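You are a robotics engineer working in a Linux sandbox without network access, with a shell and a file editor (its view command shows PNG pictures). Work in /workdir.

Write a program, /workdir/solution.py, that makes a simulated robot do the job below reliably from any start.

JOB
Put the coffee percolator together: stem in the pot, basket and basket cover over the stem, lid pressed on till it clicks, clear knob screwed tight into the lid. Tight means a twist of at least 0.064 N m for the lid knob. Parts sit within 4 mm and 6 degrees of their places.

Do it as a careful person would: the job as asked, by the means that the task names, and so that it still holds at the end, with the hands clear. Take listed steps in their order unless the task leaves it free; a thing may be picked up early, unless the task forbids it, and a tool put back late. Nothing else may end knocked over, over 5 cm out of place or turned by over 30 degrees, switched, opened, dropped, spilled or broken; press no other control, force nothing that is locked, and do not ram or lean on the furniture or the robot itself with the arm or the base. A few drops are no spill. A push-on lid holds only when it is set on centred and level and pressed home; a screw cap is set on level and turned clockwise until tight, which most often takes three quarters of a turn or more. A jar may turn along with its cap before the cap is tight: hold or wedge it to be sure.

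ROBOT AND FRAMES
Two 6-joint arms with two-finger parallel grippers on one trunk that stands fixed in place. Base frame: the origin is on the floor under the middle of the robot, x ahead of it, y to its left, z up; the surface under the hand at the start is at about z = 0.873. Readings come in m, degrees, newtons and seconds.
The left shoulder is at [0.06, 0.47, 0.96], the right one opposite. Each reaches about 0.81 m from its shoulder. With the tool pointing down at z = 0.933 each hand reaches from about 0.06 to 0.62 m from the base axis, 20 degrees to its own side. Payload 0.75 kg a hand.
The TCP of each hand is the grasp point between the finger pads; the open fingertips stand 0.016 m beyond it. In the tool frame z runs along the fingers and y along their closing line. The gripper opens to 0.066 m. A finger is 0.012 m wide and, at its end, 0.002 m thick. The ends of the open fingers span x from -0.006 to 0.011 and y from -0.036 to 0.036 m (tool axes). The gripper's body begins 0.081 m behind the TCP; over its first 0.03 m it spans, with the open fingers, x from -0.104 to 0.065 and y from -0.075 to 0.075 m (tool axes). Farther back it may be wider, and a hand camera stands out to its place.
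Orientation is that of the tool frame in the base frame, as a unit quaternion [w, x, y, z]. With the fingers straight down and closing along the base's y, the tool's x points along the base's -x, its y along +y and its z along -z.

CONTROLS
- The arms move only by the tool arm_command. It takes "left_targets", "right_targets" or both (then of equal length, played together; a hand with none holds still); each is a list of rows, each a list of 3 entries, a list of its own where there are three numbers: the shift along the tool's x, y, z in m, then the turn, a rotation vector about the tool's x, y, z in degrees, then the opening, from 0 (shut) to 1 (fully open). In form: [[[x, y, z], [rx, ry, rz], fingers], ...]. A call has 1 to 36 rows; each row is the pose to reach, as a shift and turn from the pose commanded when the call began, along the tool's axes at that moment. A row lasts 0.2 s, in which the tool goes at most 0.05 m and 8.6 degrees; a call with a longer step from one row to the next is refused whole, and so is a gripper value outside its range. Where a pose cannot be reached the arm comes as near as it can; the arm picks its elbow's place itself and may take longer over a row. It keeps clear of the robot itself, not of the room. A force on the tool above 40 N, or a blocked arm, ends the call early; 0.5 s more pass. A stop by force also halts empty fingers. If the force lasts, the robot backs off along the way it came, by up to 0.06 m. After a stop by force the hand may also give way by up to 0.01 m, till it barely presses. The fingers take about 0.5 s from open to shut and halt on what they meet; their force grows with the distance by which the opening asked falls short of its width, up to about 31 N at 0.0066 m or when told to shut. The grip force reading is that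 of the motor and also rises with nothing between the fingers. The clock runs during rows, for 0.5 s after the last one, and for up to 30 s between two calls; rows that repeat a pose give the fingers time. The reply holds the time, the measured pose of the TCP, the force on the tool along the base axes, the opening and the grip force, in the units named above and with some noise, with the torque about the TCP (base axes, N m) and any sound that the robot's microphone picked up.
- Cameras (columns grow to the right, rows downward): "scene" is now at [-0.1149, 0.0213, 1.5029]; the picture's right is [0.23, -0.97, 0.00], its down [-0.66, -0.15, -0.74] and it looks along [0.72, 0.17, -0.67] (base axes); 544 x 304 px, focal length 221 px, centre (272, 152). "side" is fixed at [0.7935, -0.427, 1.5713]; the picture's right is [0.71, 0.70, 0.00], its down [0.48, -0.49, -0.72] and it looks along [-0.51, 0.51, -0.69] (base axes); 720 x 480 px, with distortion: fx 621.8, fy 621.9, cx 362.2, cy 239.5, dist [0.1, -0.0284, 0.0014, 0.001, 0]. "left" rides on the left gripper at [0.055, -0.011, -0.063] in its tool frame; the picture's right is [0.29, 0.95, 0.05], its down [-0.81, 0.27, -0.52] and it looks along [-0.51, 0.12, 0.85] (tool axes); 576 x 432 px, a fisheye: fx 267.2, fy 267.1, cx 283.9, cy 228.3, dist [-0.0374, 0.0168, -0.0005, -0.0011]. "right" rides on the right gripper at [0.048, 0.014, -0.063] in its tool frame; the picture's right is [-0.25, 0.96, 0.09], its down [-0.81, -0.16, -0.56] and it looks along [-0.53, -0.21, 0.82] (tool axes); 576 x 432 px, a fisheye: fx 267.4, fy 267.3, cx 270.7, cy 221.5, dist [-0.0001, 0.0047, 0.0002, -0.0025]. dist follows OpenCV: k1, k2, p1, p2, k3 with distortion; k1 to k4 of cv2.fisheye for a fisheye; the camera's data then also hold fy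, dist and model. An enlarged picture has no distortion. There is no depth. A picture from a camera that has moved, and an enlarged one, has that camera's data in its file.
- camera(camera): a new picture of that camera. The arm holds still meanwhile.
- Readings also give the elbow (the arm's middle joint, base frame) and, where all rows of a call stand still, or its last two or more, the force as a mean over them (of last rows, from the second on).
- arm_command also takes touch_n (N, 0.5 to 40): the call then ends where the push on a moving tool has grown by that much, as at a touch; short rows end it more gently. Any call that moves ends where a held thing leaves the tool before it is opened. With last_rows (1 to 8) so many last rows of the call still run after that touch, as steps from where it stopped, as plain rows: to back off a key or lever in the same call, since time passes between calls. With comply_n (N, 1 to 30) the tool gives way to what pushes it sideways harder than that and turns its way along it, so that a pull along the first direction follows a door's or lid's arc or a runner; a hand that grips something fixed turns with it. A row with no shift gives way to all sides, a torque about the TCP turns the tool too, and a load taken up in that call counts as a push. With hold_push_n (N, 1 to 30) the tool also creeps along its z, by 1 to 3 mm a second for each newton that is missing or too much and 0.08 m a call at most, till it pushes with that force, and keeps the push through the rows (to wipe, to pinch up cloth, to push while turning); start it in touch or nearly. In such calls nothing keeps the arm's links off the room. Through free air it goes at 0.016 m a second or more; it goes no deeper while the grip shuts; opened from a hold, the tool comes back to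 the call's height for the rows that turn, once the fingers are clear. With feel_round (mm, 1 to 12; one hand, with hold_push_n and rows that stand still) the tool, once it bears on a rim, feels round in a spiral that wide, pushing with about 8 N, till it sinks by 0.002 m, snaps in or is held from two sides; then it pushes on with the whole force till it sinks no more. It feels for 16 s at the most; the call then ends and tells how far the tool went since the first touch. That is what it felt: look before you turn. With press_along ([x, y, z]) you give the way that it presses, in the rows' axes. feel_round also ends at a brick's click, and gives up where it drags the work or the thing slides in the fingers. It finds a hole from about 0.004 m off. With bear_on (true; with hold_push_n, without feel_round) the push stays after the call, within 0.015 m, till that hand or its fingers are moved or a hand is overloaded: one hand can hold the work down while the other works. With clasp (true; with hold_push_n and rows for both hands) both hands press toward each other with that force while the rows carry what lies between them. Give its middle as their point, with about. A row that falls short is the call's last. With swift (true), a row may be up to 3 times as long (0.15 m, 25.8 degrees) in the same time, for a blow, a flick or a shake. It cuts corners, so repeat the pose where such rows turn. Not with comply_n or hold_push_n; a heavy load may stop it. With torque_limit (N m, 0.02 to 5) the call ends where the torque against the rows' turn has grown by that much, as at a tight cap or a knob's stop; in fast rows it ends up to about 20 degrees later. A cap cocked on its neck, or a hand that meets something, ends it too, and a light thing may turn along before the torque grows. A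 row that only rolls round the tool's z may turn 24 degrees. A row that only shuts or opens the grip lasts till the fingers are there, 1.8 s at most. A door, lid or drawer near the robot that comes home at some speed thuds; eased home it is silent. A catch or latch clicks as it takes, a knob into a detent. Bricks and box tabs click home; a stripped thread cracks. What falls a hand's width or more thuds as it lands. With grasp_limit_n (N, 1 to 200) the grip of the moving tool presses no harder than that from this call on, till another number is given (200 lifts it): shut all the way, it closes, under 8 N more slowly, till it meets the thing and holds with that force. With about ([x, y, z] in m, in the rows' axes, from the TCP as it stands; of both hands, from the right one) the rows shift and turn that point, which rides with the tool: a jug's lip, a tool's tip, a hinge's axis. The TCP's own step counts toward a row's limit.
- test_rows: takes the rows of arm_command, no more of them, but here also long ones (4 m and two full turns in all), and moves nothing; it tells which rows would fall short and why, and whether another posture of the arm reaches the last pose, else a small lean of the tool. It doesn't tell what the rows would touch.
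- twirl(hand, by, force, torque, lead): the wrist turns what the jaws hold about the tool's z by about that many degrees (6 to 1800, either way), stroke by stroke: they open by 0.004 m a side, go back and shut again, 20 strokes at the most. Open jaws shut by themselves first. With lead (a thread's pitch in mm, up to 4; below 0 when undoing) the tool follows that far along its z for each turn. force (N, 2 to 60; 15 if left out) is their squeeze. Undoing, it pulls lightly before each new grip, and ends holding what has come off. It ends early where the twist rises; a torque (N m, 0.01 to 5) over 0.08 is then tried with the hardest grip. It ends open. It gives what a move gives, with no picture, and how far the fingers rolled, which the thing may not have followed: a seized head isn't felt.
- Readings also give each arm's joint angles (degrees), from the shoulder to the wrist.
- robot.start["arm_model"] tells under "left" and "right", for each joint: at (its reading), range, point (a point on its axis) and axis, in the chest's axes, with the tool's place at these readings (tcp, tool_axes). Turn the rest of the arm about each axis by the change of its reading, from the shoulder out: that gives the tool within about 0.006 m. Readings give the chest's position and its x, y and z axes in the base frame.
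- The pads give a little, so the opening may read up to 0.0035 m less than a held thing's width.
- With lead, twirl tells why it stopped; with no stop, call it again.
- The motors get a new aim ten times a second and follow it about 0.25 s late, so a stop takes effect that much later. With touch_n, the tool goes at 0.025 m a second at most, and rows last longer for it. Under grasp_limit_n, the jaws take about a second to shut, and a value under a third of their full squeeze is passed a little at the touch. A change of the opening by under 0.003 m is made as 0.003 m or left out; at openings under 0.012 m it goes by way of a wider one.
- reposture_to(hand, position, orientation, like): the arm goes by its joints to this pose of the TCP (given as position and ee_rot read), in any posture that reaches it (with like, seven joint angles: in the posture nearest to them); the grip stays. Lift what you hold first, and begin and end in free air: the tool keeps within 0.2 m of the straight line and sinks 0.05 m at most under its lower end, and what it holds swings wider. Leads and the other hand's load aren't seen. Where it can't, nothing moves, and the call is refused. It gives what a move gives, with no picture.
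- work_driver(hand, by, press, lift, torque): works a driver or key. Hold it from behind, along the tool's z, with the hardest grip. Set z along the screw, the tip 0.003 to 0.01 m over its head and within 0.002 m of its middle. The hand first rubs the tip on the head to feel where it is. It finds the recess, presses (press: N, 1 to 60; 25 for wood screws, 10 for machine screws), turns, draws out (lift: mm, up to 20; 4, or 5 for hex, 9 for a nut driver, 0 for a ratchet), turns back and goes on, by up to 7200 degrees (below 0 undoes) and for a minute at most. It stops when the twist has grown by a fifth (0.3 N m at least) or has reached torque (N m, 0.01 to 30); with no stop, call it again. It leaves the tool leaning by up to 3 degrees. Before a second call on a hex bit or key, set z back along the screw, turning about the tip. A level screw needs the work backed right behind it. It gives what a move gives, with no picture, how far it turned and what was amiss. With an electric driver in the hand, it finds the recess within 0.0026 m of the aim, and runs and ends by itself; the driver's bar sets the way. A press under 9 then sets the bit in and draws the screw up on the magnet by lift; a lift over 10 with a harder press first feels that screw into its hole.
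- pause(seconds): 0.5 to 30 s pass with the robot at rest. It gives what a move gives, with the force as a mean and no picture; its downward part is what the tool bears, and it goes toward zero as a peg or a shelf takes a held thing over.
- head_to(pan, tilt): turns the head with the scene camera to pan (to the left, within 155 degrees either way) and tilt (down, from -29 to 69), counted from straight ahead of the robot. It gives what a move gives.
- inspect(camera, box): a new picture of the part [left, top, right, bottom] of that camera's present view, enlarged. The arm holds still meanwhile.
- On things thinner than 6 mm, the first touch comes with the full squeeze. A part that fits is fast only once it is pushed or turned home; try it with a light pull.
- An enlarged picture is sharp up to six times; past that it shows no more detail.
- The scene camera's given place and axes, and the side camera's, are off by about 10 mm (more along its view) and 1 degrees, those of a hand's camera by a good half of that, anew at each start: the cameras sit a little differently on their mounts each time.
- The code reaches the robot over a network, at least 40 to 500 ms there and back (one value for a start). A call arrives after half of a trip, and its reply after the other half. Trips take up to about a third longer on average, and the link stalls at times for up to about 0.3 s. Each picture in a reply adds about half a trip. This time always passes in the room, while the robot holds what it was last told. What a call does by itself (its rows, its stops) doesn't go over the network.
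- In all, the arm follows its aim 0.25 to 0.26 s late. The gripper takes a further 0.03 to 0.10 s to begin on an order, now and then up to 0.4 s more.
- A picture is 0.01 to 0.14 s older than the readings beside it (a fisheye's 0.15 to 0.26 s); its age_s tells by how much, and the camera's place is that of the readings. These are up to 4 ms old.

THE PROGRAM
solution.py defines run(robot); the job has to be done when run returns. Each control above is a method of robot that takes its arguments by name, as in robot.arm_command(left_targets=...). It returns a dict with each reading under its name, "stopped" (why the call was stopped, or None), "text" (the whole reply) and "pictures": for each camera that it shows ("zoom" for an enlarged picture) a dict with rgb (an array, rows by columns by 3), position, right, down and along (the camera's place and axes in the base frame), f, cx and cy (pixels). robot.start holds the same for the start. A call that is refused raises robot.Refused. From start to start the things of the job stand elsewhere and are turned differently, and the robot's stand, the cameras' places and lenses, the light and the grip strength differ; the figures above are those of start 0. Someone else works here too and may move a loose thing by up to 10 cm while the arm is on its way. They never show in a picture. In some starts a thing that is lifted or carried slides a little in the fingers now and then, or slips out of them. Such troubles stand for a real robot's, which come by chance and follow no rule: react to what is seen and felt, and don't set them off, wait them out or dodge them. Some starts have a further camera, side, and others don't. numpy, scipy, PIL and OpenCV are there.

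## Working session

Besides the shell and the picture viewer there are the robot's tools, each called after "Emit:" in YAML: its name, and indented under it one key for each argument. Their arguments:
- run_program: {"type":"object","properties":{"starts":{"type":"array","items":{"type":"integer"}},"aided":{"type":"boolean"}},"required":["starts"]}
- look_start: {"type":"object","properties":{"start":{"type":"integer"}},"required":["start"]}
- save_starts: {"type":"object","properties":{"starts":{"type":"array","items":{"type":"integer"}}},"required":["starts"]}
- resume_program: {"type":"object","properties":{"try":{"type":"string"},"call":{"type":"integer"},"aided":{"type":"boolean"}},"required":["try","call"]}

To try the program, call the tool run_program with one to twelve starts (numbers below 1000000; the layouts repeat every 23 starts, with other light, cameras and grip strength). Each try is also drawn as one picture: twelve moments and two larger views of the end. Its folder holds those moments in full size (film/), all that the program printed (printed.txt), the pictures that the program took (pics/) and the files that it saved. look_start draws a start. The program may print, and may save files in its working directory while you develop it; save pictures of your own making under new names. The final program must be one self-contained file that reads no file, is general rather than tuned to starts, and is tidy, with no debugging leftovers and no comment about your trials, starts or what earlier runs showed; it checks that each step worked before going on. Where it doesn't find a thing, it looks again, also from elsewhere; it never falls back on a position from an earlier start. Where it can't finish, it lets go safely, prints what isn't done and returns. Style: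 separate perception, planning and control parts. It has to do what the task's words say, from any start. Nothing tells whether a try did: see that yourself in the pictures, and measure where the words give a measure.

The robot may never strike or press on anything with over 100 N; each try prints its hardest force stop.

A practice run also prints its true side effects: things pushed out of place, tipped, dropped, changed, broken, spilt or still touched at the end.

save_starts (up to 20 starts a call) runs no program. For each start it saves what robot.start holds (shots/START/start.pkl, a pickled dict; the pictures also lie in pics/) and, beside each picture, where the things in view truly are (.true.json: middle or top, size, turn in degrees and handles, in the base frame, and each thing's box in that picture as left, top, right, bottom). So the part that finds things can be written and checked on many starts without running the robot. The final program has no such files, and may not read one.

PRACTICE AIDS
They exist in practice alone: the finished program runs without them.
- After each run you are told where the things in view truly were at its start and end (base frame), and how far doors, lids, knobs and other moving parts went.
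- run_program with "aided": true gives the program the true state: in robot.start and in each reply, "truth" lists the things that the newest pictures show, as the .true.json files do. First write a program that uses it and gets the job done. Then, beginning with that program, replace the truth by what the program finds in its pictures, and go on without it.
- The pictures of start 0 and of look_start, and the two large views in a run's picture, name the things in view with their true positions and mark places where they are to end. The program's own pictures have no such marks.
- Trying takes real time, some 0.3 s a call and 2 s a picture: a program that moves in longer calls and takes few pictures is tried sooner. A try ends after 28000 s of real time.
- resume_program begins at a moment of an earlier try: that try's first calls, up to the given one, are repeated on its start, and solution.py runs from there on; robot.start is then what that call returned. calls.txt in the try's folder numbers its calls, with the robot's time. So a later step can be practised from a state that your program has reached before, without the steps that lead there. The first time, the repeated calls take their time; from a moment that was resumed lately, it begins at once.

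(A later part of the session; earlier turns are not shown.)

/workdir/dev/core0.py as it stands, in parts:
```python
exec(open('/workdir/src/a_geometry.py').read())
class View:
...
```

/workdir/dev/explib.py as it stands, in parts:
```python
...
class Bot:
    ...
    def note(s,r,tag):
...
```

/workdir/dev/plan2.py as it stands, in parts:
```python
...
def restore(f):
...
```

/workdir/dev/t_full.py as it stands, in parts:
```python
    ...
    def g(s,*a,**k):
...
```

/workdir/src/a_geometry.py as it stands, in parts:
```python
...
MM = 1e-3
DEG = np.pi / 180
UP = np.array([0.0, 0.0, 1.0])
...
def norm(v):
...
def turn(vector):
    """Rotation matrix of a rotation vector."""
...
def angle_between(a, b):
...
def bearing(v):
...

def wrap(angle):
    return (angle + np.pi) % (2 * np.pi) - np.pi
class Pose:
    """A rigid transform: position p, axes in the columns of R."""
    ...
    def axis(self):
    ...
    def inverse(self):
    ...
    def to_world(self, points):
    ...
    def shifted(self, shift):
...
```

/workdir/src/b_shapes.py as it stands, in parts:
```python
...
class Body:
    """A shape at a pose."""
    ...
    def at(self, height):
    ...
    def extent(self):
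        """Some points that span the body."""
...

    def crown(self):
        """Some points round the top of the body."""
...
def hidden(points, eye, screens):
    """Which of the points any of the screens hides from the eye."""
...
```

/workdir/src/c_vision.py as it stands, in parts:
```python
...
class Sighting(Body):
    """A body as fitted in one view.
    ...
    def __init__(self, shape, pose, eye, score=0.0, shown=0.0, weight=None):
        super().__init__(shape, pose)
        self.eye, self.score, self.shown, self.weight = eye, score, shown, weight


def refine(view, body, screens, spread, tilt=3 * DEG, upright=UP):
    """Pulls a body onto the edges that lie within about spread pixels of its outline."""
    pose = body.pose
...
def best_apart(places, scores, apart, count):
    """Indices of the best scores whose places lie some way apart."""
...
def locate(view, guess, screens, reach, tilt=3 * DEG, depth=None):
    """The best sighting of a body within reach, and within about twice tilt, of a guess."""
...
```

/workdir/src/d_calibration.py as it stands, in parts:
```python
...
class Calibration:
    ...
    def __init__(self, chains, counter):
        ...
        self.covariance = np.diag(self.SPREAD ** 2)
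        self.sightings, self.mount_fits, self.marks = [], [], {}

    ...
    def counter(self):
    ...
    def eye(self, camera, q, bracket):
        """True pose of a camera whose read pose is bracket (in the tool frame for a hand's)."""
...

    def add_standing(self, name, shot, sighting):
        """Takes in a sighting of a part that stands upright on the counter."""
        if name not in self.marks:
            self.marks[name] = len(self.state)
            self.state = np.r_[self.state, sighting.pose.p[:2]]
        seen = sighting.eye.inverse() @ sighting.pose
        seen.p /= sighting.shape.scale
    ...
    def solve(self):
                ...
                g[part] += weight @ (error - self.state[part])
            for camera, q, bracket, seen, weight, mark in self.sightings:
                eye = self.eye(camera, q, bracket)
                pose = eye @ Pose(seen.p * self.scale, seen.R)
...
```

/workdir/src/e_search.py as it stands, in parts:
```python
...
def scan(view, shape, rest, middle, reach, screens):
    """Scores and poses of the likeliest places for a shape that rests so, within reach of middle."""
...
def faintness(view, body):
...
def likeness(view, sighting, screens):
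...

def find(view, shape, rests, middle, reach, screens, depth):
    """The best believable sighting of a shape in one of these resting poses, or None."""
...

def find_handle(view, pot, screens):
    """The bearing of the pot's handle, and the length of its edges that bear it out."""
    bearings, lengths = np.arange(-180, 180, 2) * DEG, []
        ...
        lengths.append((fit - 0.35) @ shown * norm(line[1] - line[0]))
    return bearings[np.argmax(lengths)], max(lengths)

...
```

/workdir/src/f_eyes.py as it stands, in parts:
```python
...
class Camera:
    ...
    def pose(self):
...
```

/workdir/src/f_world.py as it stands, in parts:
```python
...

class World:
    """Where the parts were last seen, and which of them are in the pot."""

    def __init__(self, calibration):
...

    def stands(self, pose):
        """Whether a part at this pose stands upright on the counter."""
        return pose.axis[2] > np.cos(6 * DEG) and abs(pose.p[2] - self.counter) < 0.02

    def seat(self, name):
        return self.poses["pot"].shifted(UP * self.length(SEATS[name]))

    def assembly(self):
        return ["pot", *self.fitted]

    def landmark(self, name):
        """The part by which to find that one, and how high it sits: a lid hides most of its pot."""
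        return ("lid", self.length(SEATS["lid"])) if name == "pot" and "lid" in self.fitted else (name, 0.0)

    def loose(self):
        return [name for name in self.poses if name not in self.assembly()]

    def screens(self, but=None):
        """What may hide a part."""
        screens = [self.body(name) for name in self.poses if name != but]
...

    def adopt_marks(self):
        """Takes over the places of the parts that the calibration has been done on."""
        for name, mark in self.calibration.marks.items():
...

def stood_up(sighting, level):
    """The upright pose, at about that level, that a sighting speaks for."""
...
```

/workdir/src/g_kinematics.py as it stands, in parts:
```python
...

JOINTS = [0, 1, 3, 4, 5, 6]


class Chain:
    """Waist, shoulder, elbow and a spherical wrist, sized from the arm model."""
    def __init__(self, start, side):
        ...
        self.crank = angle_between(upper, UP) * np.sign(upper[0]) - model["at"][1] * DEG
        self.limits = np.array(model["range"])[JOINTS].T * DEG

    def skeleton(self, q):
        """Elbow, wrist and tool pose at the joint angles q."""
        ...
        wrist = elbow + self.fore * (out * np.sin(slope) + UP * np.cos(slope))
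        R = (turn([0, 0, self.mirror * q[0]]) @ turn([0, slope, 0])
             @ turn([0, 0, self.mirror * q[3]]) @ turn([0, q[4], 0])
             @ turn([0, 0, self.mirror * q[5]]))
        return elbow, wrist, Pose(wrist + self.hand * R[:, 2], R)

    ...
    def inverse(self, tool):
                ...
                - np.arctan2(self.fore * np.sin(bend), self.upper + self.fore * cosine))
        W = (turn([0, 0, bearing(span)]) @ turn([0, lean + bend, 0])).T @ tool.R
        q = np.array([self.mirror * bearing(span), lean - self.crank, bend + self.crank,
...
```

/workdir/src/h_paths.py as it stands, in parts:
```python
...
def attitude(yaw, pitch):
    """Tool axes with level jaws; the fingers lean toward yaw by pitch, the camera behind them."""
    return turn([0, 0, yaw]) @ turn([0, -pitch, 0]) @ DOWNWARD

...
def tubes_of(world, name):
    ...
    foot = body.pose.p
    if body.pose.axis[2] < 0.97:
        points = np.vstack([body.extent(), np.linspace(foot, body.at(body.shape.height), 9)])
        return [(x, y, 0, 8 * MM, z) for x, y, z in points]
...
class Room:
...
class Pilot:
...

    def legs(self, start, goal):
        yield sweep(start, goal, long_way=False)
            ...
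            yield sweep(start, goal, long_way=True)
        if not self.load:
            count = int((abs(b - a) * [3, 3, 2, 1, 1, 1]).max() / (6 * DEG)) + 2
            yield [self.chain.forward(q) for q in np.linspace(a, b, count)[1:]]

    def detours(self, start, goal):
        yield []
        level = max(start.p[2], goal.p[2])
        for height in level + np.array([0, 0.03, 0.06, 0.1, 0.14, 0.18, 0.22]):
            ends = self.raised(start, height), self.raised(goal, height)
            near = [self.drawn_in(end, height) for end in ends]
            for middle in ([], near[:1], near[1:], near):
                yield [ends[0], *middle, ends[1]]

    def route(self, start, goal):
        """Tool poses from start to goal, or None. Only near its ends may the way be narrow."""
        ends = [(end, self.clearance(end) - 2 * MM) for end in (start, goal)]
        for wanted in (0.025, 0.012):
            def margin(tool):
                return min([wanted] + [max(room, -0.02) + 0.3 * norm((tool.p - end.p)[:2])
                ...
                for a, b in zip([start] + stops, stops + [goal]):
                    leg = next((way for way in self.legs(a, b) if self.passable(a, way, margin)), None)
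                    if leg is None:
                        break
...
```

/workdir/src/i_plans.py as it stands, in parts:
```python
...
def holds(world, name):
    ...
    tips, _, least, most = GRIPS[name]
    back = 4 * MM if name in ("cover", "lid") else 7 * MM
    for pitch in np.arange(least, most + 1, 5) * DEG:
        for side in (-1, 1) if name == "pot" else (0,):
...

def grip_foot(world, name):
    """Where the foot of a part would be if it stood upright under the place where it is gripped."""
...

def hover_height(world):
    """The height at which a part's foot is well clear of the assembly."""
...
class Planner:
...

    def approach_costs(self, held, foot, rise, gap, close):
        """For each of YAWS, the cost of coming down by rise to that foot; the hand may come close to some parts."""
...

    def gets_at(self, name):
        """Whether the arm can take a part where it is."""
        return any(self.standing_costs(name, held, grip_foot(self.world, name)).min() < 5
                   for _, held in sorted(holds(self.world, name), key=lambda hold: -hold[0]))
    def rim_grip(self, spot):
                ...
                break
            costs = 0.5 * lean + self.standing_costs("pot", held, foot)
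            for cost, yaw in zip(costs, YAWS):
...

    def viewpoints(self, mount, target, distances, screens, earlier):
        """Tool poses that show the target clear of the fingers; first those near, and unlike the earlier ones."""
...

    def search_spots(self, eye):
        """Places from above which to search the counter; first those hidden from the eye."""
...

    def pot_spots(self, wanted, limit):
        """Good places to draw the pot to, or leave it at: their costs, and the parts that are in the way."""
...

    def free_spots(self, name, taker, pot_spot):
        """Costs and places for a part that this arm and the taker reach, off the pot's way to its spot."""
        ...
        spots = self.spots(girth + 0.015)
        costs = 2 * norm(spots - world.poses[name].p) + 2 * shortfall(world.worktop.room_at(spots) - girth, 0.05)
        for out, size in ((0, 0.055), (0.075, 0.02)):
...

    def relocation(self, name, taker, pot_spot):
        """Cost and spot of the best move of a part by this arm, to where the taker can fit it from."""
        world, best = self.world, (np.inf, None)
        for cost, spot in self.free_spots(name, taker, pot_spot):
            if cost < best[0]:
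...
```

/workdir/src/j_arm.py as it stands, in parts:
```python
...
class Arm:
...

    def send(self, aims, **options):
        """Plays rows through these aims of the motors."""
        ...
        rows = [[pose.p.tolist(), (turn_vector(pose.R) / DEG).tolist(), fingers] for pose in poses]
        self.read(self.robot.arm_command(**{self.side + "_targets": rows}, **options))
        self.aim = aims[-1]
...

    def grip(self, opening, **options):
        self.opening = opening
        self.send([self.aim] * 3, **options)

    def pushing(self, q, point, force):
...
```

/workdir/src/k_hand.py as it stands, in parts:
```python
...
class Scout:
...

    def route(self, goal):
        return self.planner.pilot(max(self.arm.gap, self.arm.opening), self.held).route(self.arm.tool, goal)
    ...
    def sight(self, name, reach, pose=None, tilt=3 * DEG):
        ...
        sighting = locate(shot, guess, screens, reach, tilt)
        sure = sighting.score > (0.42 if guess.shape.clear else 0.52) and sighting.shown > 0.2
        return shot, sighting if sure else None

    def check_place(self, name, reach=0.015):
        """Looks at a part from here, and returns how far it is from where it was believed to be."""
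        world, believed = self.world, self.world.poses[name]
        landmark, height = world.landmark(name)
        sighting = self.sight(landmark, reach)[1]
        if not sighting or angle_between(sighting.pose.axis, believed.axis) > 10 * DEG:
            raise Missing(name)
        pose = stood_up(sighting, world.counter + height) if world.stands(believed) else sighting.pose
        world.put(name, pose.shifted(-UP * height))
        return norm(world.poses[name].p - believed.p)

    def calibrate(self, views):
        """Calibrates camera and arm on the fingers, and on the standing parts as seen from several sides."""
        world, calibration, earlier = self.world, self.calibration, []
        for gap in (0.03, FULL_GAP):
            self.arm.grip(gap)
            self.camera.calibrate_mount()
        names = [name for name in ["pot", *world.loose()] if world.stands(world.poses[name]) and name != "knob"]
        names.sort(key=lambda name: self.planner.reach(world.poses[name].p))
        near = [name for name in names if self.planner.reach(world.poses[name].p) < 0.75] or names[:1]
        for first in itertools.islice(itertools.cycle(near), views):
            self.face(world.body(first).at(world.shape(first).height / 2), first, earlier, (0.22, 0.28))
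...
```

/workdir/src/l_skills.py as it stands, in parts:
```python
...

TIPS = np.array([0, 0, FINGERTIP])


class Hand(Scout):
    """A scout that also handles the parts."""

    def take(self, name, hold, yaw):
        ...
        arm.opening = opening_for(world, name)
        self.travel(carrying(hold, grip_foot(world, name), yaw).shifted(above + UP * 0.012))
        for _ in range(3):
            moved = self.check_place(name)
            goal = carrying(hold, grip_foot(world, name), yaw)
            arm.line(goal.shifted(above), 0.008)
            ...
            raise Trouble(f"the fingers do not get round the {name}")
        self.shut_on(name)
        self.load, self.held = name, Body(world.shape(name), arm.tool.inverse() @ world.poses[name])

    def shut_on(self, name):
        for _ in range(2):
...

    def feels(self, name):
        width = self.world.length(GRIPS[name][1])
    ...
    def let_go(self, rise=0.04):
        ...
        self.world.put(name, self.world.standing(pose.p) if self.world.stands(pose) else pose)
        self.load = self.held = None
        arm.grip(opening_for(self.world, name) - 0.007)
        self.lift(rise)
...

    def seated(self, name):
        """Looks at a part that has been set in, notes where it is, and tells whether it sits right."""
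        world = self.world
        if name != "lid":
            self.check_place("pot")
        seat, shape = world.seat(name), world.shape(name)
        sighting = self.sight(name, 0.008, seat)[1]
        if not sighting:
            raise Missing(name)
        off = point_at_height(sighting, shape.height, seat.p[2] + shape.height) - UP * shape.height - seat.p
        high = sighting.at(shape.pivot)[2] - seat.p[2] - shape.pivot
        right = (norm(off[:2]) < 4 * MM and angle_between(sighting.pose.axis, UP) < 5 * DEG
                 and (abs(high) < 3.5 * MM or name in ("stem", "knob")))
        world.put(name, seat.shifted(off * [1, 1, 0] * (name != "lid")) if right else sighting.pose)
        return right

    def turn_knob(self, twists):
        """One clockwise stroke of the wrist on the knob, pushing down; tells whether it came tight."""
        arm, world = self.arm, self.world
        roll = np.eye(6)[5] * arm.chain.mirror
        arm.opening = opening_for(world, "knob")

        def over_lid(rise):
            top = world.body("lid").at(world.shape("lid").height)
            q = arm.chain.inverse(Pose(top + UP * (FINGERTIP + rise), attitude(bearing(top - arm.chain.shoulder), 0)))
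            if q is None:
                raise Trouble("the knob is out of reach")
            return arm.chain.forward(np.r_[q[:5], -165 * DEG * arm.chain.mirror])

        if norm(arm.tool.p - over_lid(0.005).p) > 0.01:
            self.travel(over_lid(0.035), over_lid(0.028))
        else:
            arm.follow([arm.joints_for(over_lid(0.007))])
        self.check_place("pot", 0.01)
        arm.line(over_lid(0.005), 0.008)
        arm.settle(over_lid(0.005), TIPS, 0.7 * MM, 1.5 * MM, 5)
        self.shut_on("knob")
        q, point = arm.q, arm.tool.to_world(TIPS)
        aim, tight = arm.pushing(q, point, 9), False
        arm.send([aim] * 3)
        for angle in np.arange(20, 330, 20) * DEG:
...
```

```bash
cd /workdir && cp -r src /tmp/src_029 && python3 - <<'E'
import re
def sub(f,a,b):
    s=open('src/'+f).read(); assert s.count(a)==1,(f,a,s.count(a)); open('src/'+f,'w').write(s.replace(a,b))
# A: elbow limit
sub('g_kinematics.py','''        self.limits = np.array(model["range"])[JOINTS].T * DEG
''','''        self.limits = np.array(model["range"])[JOINTS].T * DEG
        self.limits[0, 1] = -BACKWARD_LEAN - self.crank
''')
sub('g_kinematics.py','''JOINTS = [0, 1, 3, 4, 5, 6]
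''','''JOINTS = [0, 1, 3, 4, 5, 6]
# The upper arm leans back no farther, so that the elbow stays out of the unseen room beside the robot.
BACKWARD_LEAN = 33 * DEG
''')
# B: anchors
sub('d_calibration.py','self.sightings, self.mount_fits, self.marks = [], [], {}','self.sightings, self.mount_fits, self.anchors, self.marks = [], [], [], {}')
sub('d_calibration.py','''    def add_standing(self, name, shot, sighting):
        """Takes in a sighting of a part that stands upright on the counter."""
        if name not in self.marks:
            self.marks[name] = len(self.state)
            self.state = np.r_[self.state, sighting.pose.p[:2]]
''','''    def add_mark(self, name, place, known=False):
        """Makes a part's place one of the unknowns; a known place ties a new camera to the earlier ones."""
        self.marks[name] = len(self.state)
        self.state = np.r_[self.state, place[:2]]
        if known:
            self.anchors.append((slice(self.marks[name], len(self.state)), place[:2]))

    def add_standing(self, name, shot, sighting):
        """Takes in a sighting of a marked part that stands upright on the counter."""
''')
sub('d_calibration.py','''            for camera, q, bracket, seen, weight, mark in self.sightings:
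''','''            for part, place in self.anchors:
                error = self.state[part] - place
                trust = 1 / ((1.5 * MM) ** 2 + error @ error / softness)
                H[part, part] += trust * np.eye(2)
                g[part] -= trust * error
            for camera, q, bracket, seen, weight, mark in self.sightings:
''')
# C: routes
sub('h_paths.py','    def legs(self, start, goal):','    def legs(self, start, goal, upright):')
sub('h_paths.py','        if not self.load:\n','        if not upright:\n')
sub('h_paths.py','''        for wanted in (0.025, 0.012):
''','''        for upright, wanted in itertools.product({True: (True, False), False: (False,)}[bool(self.load)], (0.025, 0.012)):
''')
sub('h_paths.py','for upright, wanted in itertools.product({True: (True, False), False: (False,)}[bool(self.load)], (0.025, 0.012)):','for upright, wanted in itertools.product((True, False) if self.load else (False,), (0.025, 0.012)):')
sub('h_paths.py','''                    leg = next((way for way in self.legs(a, b) if self.passable(a, way, margin)), None)
''','''                    leg = next((way for way in self.legs(a, b, upright) if self.passable(a, way, margin)), None)
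''')
E
cat /tmp/e.py >/dev/null; cd dev; python3 /tmp/e.py | tail -4 | cut -c1-200
```

```text
[ 61.735  33.667  74.871 -34.611  81.384 -69.867] [ 56.285  41.863  60.139  18.435  46.843 147.365] 0.030660658540914792 0.027876110019533207 59 0.634014368057251 0.14000000000000012 0.210000000000000
[ 61.735  33.667  74.871 -34.611  81.384 -69.867] [ 54.301  44.591  55.106  24.661  53.336 134.188] 0.030660658540914792 0.02844579991600513 57 0.6289138793945312 0.1200000000000001 0.2100000000000002
[ 61.735  33.667  74.871 -34.611  81.384 -69.867] [  65.337   42.157   59.598  -19.417   47.591 -145.428] 0.030660658540914792 0.026875090666145757 26 0.04673027992248535 0.14000000000000012 0.2100000
[ 61.735  33.667  74.871 -34.611  81.384 -69.867] [  63.149   40.451   62.72   -11.015   43.072 -161.074] 0.030660658540914792 0.02787611001953316 27 0.04815077781677246 0.16000000000000014 0.21000000
```

```bash
cd /workdir && cat > /tmp/ed.py <<'E'
def sub(f,a,b):
    s=open('/workdir/src/'+f).read(); assert s.count(a)==1,(f,a,s.count(a)); open('/workdir/src/'+f,'w').write(s.replace(a,b))
def between(f,a,b,new):
    "replaces from the start of a up to the start of b (or the end)"
    s=open('/workdir/src/'+f).read(); assert s.count(a)==1,(f,a,s.count(a)); i=s.index(a); j=s.index(b,i+1) if b else len(s)
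    open('/workdir/src/'+f,'w').write(s[:i]+new+s[j:])
E
cp /tmp/ed.py dev/ed.py; cd dev; python3 - <<'E'
from ed import *
# routes: up, over and down before the straight way
between('h_paths.py','    def detours(','    def route(','''    def detours(self, start, goal):
        """Stops for ways up, over and down, ever higher, and last for the straight way."""
        level = max(start.p[2], goal.p[2])
        for height in level + np.array([0, 0.03, 0.06, 0.1, 0.14, 0.18, 0.22]):
            ends = self.raised(start, height), self.raised(goal, height)
            near = [self.drawn_in(end, height) for end in ends]
            for middle in ([], near[:1], near[1:], near):
                yield [ends[0], *middle, ends[1]]
        yield []

''')
sub('h_paths.py','    if body.pose.axis[2] < 0.97:\n','    if world.lies(name):\n')

# search
between('e_search.py','def find(view','def find_handle','''def candidates(view, shape, rests, middle, reach, screens, depth):
    """The likeliest sightings of a shape in any of these resting poses."""
    guesses = [(score, Body(shape, pose)) for rest in rests
               for score, pose in scan(view, shape, rest, middle, reach, screens)]
    guesses.sort(key=lambda guess: -guess[0] * (faintness(view, guess[1]) if shape.clear else 1))
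    return [locate(view, body, screens, 5 * MM, depth=depth) for _, body in guesses[:3 + len(rests) // 4]]


def find(view, shape, rests, middle, reach, screens, depth):
    """The best believable sighting of a shape in one of these resting poses, or None."""
    sightings = candidates(view, shape, rests, middle, reach, screens, depth)
    best = max(sightings, key=lambda sighting: likeness(view, sighting, screens), default=None)
    return best if best and likeness(view, best, screens) > 1 else None


''')
sub('e_search.py','''def find_handle(view, pot, screens):
    """The bearing of the pot's handle, and the length of its edges that bear it out."""''','''def find_handle(view, pot, screens, before):
    """The bearing of the pot's handle; where the view leaves it open, the one nearest to that before."""''')
sub('e_search.py','    return bearings[np.argmax(lengths)], max(lengths)','    return bearings[np.argmax(lengths + 3 * MM * np.cos(bearings - before))]')

# world
sub('f_world.py','''

class World:''','''# Tilts (degrees) at which the parts that can be stood up again come to rest after a fall.
FALLEN = {"stem": [104.5], "knob": [50, 90, 122, 180]}


class World:''')
between('f_world.py','    def stands(','    def seat(','''    def stands(self, pose):
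        """Whether a part at this pose stands upright on the counter."""
        return pose.axis[2] > np.cos(10 * DEG) and abs(pose.p[2] - self.counter) < 0.02

    def lies(self, name):
        return self.poses[name].axis[2] < np.cos(14 * DEG)

    def rests(self, name, tilts, heights=(0,)):
        """Poses of a part at these tilts and all bearings, its middle over the origin, its lowest point so high."""
        shape, poses = self.shape(name), []
        for tilt in np.multiply(tilts, DEG):
            count = 1 + int(np.sin(tilt) * np.clip(shape.height / (4 * MM), 16, 36))
            for way in np.arange(count) * 2 * np.pi / count:
                body = Body(shape, Pose(R=leaning(way, tilt)))
                foot = -np.r_[body.at(shape.height / 2)[:2], body.bottom()]
                poses += [body.pose.shifted(foot + UP * height) for height in heights]
        return poses

''')
between('f_world.py','    def adopt_marks(','    def adopt_marks(' if 0 else '        """Takes over the places','''    def note(self, name, sighting):
        """Takes in a sighting of a part's landmark."""
        height = self.landmark(name)[1]
        self.put(name, resting_pose(sighting, self.counter + height).shifted(-UP * height))

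    def adopt_marks(self):
''')
between('f_world.py','def stood_up(',None,'''def resting_pose(sighting, level):
    """The pose that a sighting speaks for, given that a part near that level rests on it."""
    shape, pose = sighting.shape, sighting.pose
    mark = shape.pivot if shape.height < 0.14 * shape.scale else 0.1
    if abs(sighting.bottom() - level) > 0.04:
        return pose
    if pose.axis[2] > np.cos(10 * DEG):
        return Pose(point_at_height(sighting, mark, level + mark) - UP * mark)
    height = level + sighting.at(mark)[2] - sighting.bottom()
    return pose.shifted(point_at_height(sighting, mark, height) - sighting.at(mark))
''')
sub('a_geometry.py','''def wrap(angle):''','''def leaning(way, tilt):
    """The rotation that tips the vertical by tilt toward the bearing way."""
    return turn([0, 0, way]) @ turn([0, tilt, 0])


def wrap(angle):''')
sub('b_shapes.py','''    def crown(self):''','''    def bottom(self):
        return self.extent()[:, 2].min()

    def crown(self):''')
sub('h_paths.py','    return turn([0, 0, yaw]) @ turn([0, -pitch, 0]) @ DOWNWARD','    return leaning(yaw, -pitch) @ DOWNWARD')
sub('g_kinematics.py','(turn([0, 0, bearing(span)]) @ turn([0, lean + bend, 0])).T @ tool.R','leaning(bearing(span), lean + bend).T @ tool.R')
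sub('g_kinematics.py','''        R = (turn([0, 0, self.mirror * q[0]]) @ turn([0, slope, 0])
             @ turn([0, 0, self.mirror * q[3]]) @ turn([0, q[4], 0])
             @ turn([0, 0, self.mirror * q[5]]))
''','''        waist, swivel, roll = self.mirror * np.take(q, [0, 3, 5])
        R = leaning(waist, slope) @ leaning(swivel, q[4]) @ turn(UP * roll)
''')

# plans
sub('i_plans.py','''    back = 4 * MM if name in ("cover", "lid") else 7 * MM
''','''    if name in FALLEN and world.lies(name):
        least, most = -65, 65
    back = 4 * MM if name in ("cover", "lid") else 7 * MM
''')
between('i_plans.py','def grip_foot(','def hover_height','''def taking(held, frame, yaw):
    """The tool pose that has the held part in that frame, turned by yaw about its axis."""
    return frame @ carrying(held, np.zeros(3), yaw)


def grip_frame(world, name):
    """The pose in which to grip a part: upright if it leans a little, on its side if it is tipped beyond that."""
    body, tips = world.body(name), world.length(GRIPS[name][0]) + 5 * MM
    tilt = angle_between(UP, body.pose.axis)
    R = leaning(bearing(body.pose.axis), tilt if tilt < 112 * DEG else np.pi / 2) if world.lies(name) else np.eye(3)
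    return Pose(body.at(tips) - R[:, 2] * tips, R)


''')
between('i_plans.py','    def approach_costs(','    def gets_at(','''    def approach_costs(self, held, frame, rise, gap, close):
        """For each of YAWS, the cost of coming down by rise to that frame; the hand may come close to some parts."""
        upright = [name for name in close if name in self.world.poses and not self.world.lies(name)]
        tight = Pilot(self.chain, self.room(upright, tallest=-1), gap)
        wide, wary = self.pilot(gap, ignored=close, tallest=0.03), self.pilot(gap, ignored=close)
        costs = np.full(len(YAWS), np.inf)
        for k, yaw in enumerate(YAWS):
            tool = taking(held, frame, yaw)
            strain = max(self.strain(tool), self.strain(tool.shifted(UP * rise)))
            if strain < np.inf and abs(tool.R[2, 1]) < 0.18 and (near := tight.clearance(tool)) > 0:
                far = wary.clearance(tool)
                if far > 3 * MM or wide.clearance(tool) > 3 * MM:
                    costs[k] = strain + 4 * shortfall(max(far, -5 * MM), 0.025) + 2 * shortfall(near, 4 * MM)
        return costs

    def standing_costs(self, name, held, spot=None):
        """For each of YAWS, the cost of standing a part on a spot, or else of taking it where it is."""
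        frame = grip_frame(self.world, name) if spot is None else Pose(spot)
        in_pot = norm((frame.p - self.world.poses["pot"].p)[:2]) < 0.05
        close = [name] + self.world.assembly() * bool(in_pot)
        return self.approach_costs(held, frame, 0.04, opening_for(self.world, name), close)

    def fitting(self, name, held):
        """Cost, yaw, and height over its seat at which a held part is best let go."""
        world, options = self.world, []
        least, most = np.multiply(GRIPS[name][2:], DEG)
        if not least - 8 * DEG < np.arctan2(-held.pose.axis[0], -held.pose.axis[2]) < most + 8 * DEG:
            return np.inf, 0, 0
        for drop in (0, 0.007, 0.014) if name == "basket" else (0,):
            frame = Pose(world.seat(name).p + UP * drop)
            rise = hover_height(world) + 0.005 - frame.p[2]
            costs = self.approach_costs(held, frame, rise, opening_for(world, name) - 0.007, world.assembly())
            options.append((costs.min() + 80 * drop, YAWS[costs.argmin()], drop))
        return min(options)

    def grip(self, name, spot=None):
        """The hold and yaw by which to take a part to a spot, or else into the pot; None if there is none."""
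        best = (np.inf, None)
        for cost, held in sorted(holds(self.world, name), key=lambda hold: hold[0]):
            if cost < best[0]:
                picks = self.standing_costs(name, held)
                cost += picks.min()
            if cost < best[0]:
                cost += self.fitting(name, held)[0] if spot is None else min(self.standing_costs(name, held, spot))
            if cost < best[0]:
                best = (cost, (held, YAWS[picks.argmin()]))
        return best

''')
sub('i_plans.py','self.standing_costs(name, held, grip_foot(self.world, name)).min() < 5','self.standing_costs(name, held).min() < 5')
sub('i_plans.py','self.standing_costs("pot", held, foot)','self.standing_costs("pot", held)')
between('i_plans.py','    def search_spots(','    def pot_spots(','''    def search_spots(self, name, eye):
        """Places from above which to search the counter for a part; first where most is hidden from the eye."""
        world, spots = self.world, self.spots(0.02)
        spots = spots[np.minimum(self.reach(spots), self.reach(spots * [1, -1, 1])) < 0.72]
        for other in set(world.poses) - {name}:
            spots = spots[norm((spots - world.poses[other].p)[:, :2]) > world.shape(other).radius + 0.035]
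        unseen = spots[hidden(spots, eye, world.neighbours(name))]
        crowds = (norm(spots[:, None] - unseen) < 0.04).sum(axis=1)
        return spots[best_apart(spots, crowds - norm(spots - world.poses["pot"].p), 0.13, 10)]

''')
sub('i_plans.py','''    def free_spots(self, name, taker, pot_spot):''','''    def free_spots(self, name, origin, taker, pot_spot):''')
sub('i_plans.py','2 * norm(spots - world.poses[name].p) + 2','2 * norm(spots - origin) + 2')
sub('i_plans.py','self.free_spots(name, taker, pot_spot)','self.free_spots(name, world.poses[name].p, taker, pot_spot)')
sub('i_plans.py','''    def relocation(''','''    def resting_place(self, name, held, taker):
        """The best spot to stand a part on as it is held; None if there is none."""
        spots = self.free_spots(name, self.arm.tool.p, taker, self.world.poses["pot"].p)
        costs = [cost + self.standing_costs(name, held, spot).min() for cost, spot in spots]
        return spots[np.argmin(costs)][1] if min(costs, default=np.inf) < np.inf else None

    def relocation(''')

# scout
between('k_hand.py','    def check_place(','    def calibrate(','''    def check_place(self, name, reach=0.015):
        """Looks at a part from here, and returns how far it is from where it was believed to be."""
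        world, believed = self.world, self.world.poses[name]
        sighting = self.sight(world.landmark(name)[0], reach)[1]
        if not sighting or angle_between(sighting.pose.axis, believed.axis) > 10 * DEG:
            raise Missing(name)
        world.note(name, sighting)
        return norm(world.poses[name].p - believed.p)

    def examine(self, name, guess):
        """Takes a close look at what may be a part on the counter; returns how it rests there, or None."""
        world, middle = self.world, guess.at(guess.shape.height / 2)
        self.face(middle, name)
        shot, screens = self.camera.look(guess.extent(), 0.02), self.screens(name)
        rests = world.rests(name, [0, *FALLEN.get(name, [])])
        sightings = candidates(shot, guess.shape, rests, world.standing(middle).p, 0, screens, 0.01)
        return max(filter(Sighting.sure, sightings), key=lambda sighting: sighting.score, default=None)

''')
sub('k_hand.py','''        sure = sighting.score > (0.42 if guess.shape.clear else 0.52) and sighting.shown > 0.2
        return shot, sighting if sure else None''','''        return shot, sighting if sighting.sure() else None''')
sub('c_vision.py','''        self.eye, self.score, self.shown, self.weight = eye, score, shown, weight
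''','''        self.eye, self.score, self.shown, self.weight = eye, score, shown, weight

    def sure(self):
        return self.score > (0.42 if self.shape.clear else 0.52) and self.shown > 0.2
''')
sub('k_hand.py','''        for first in itertools.islice(''','''        for name in set(names) - set(calibration.marks):
            calibration.add_mark(name, world.poses[name].p, known=True)
        for first in itertools.islice(''')
E
grep -n "shown" ../runs/029*/log.txt | head -0; grep -hE " (stem) sc" ../runs/02[79]*/log.txt | awk '{for(i=1;i<=NF;i++) if($i=="sh") print $(i+1)}' | sort -n | head -12 | tr '\n' ' '; echo; grep -hE " (pot) sc" ../runs/02[79]*/log.txt | awk '{for(i=1;i<=NF;i++) if($i=="sh") print $(i+1)}' | sort -n | head -12 | tr '\n' ' '
```

```text
0.16 0.17 0.20 0.21 0.21 0.23 0.24 0.24 0.24 0.25 0.25 0.25 
0.17 0.23 0.24 0.27 0.30 0.30 0.32 0.33 0.34 0.34 0.34 0.34 
```

```bash
cd /workdir/dev; python3 - <<'E'
from ed import *
sub('c_vision.py','and self.shown > 0.2','and self.shown > 0.15')
sub('l_skills.py','self.travel(carrying(hold, grip_foot(world, name), yaw)','self.travel(taking(hold, grip_frame(world, name), yaw)')
sub('l_skills.py','goal = carrying(hold, grip_foot(world, name), yaw)','goal = taking(hold, grip_frame(world, name), yaw)')
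sub('l_skills.py','''        self.load, self.held = name, Body(world.shape(name), arm.tool.inverse() @ world.poses[name])
''','''        pose = grip_frame(world, name) if world.lies(name) else world.poses[name]
        self.load, self.held = name, Body(world.shape(name), arm.tool.inverse() @ pose)
''')
sub('l_skills.py','''        self.load = self.held = None
        arm.grip(opening_for(self.world, name) - 0.007)''','''        self.load = self.held = None
        arm.grip(opening_for(self.world, name) - 0.007)''')
between('l_skills.py','    def seated(',None,'''    def seated(self, name):
        """Looks at a part that has been set in, notes where it is, and tells whether it sits right."""
        world = self.world
        if name != "lid":
            self.check_place("pot")
        seat, shape = world.seat(name), world.shape(name)
        sighting = self.sight(name, 0.008, seat)[1]
        if not sighting:
            raise Missing(name)
        off = point_at_height(sighting, shape.height, seat.p[2] + shape.height) - UP * shape.height - seat.p
        high = sighting.at(shape.pivot)[2] - seat.p[2] - shape.pivot
        right = (norm(off[:2]) < 4 * MM and angle_between(sighting.pose.axis, UP) < 5 * DEG
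                 and (abs(high) < 3.5 * MM or name == "stem"))
        world.put(name, seat.shifted(off * [1, 1, 0]) if right else sighting.pose)
        return right

    def grip_knob(self):
        """Shuts the fingers on the knob in the lid, with the wrist wound back all the way."""
        arm, world = self.arm, self.world
        arm.opening = opening_for(world, "knob")
        if norm(arm.tool.p - self.planner.over_lid(0.005).p) > 0.01:
            self.travel(self.planner.over_lid(0.035), self.planner.over_lid(0.028))
        else:
            arm.follow([arm.joints_for(self.planner.over_lid(0.007))])
        self.check_place("pot", 0.01)
        goal = self.planner.over_lid(0.005)
        arm.line(goal, 0.008)
        arm.settle(goal, TIPS, 0.7 * MM, 1.5 * MM, 5)
        arm.shut()
        return self.feels("knob")

    def turn_knob(self, twists, force):
        """One clockwise stroke of the wrist on the gripped knob, pushing down; tells whether it came tight."""
        arm, roll = self.arm, np.eye(6)[5] * self.arm.chain.mirror
        aim, tight = arm.pushing(arm.q, arm.tool.to_world(TIPS), force), False
        arm.send([aim] * 3)
        for angle in np.arange(1, STROKE + 1) * 20 * DEG:
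            arm.send([aim + roll * (angle - back) for back in (10 * DEG, 0, 0)])
            twists.append(arm.twist())
            if tight := min(twists[-2:]) > np.percentile(twists + [WRIST_DRAG] * 6, 40) + TIGHT:
                break
        self.ease_off(force)
        if not self.lid_clicked():
            self.press_home()
        arm.grip(opening_for(self.world, "knob"))
        return tight

    def give_up_load(self):
        """Lowers what is held till it rests on something, and lets it go."""
        arm = self.arm
        while (height := self.held_pose().p[2] - self.world.counter) > 1 * MM:
            goal = arm.tool.shifted(-UP * min(height + 2 * MM, 0.012))
            arm.line(goal, 0.006, free=False)
            if arm.tool.p[2] > goal.p[2] + 0.6 * min(height + 2 * MM, 0.012):
                break
        self.let_go()
''')
between('l_skills.py','    def shut_on(','    def feels(','')
sub('l_skills.py','''        self.shut_on(name)
''','''        arm.shut()
        if not self.feels(name):
            raise Trouble(f"the fingers have not got hold of the {name}")
''')
sub('l_skills.py','''TIPS = np.array([0, 0, FINGERTIP])
''','''TIPS = np.array([0, 0, FINGERTIP])
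# The twist that the wrist's own friction shows as, and the twist beyond it to which the knob is tightened (N m).
WRIST_DRAG, TIGHT = 0.09, 0.1
STROKE = 16
''')
sub('j_arm.py','''    def grip(self, opening, **options):
        self.opening = opening
        self.send([self.aim] * 3, **options)
''','''    def grip(self, opening):
        self.opening = opening
        self.send([self.aim] * 3)

    def shut(self):
        for _ in range(2):
            self.grip(0)
''')
sub('j_arm.py','def send(self, aims, **options):','def send(self, aims):')
sub('j_arm.py','rows}, **options))','rows}))')
sub('i_plans.py','''    def viewpoints(''','''    def over_lid(self, rise):
        """The upright tool pose with the fingertips so far over the lid, and the wrist wound back."""
        top = self.world.body("lid").at(self.world.shape("lid").height)
        return Pose(top + UP * (FINGERTIP + rise), attitude(bearing(top - self.chain.shoulder) + 165 * DEG, 0))

    def viewpoints(''')
E
cat > /tmp/e.py <<'E'
import sys; sys.path.insert(0,'/workdir/dev')
from plan2 import *
W,L,R=restore('/workdir/runs/029_start93/state_c306.pkl')
print(L.chain.mirror,L.chain.inverse(L.over_lid(0.005))/DEG)
E
python3 /tmp/e.py
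```

```text
-1.0 [ 41.55   17.914  66.83   -0.     95.256 165.   ]
```

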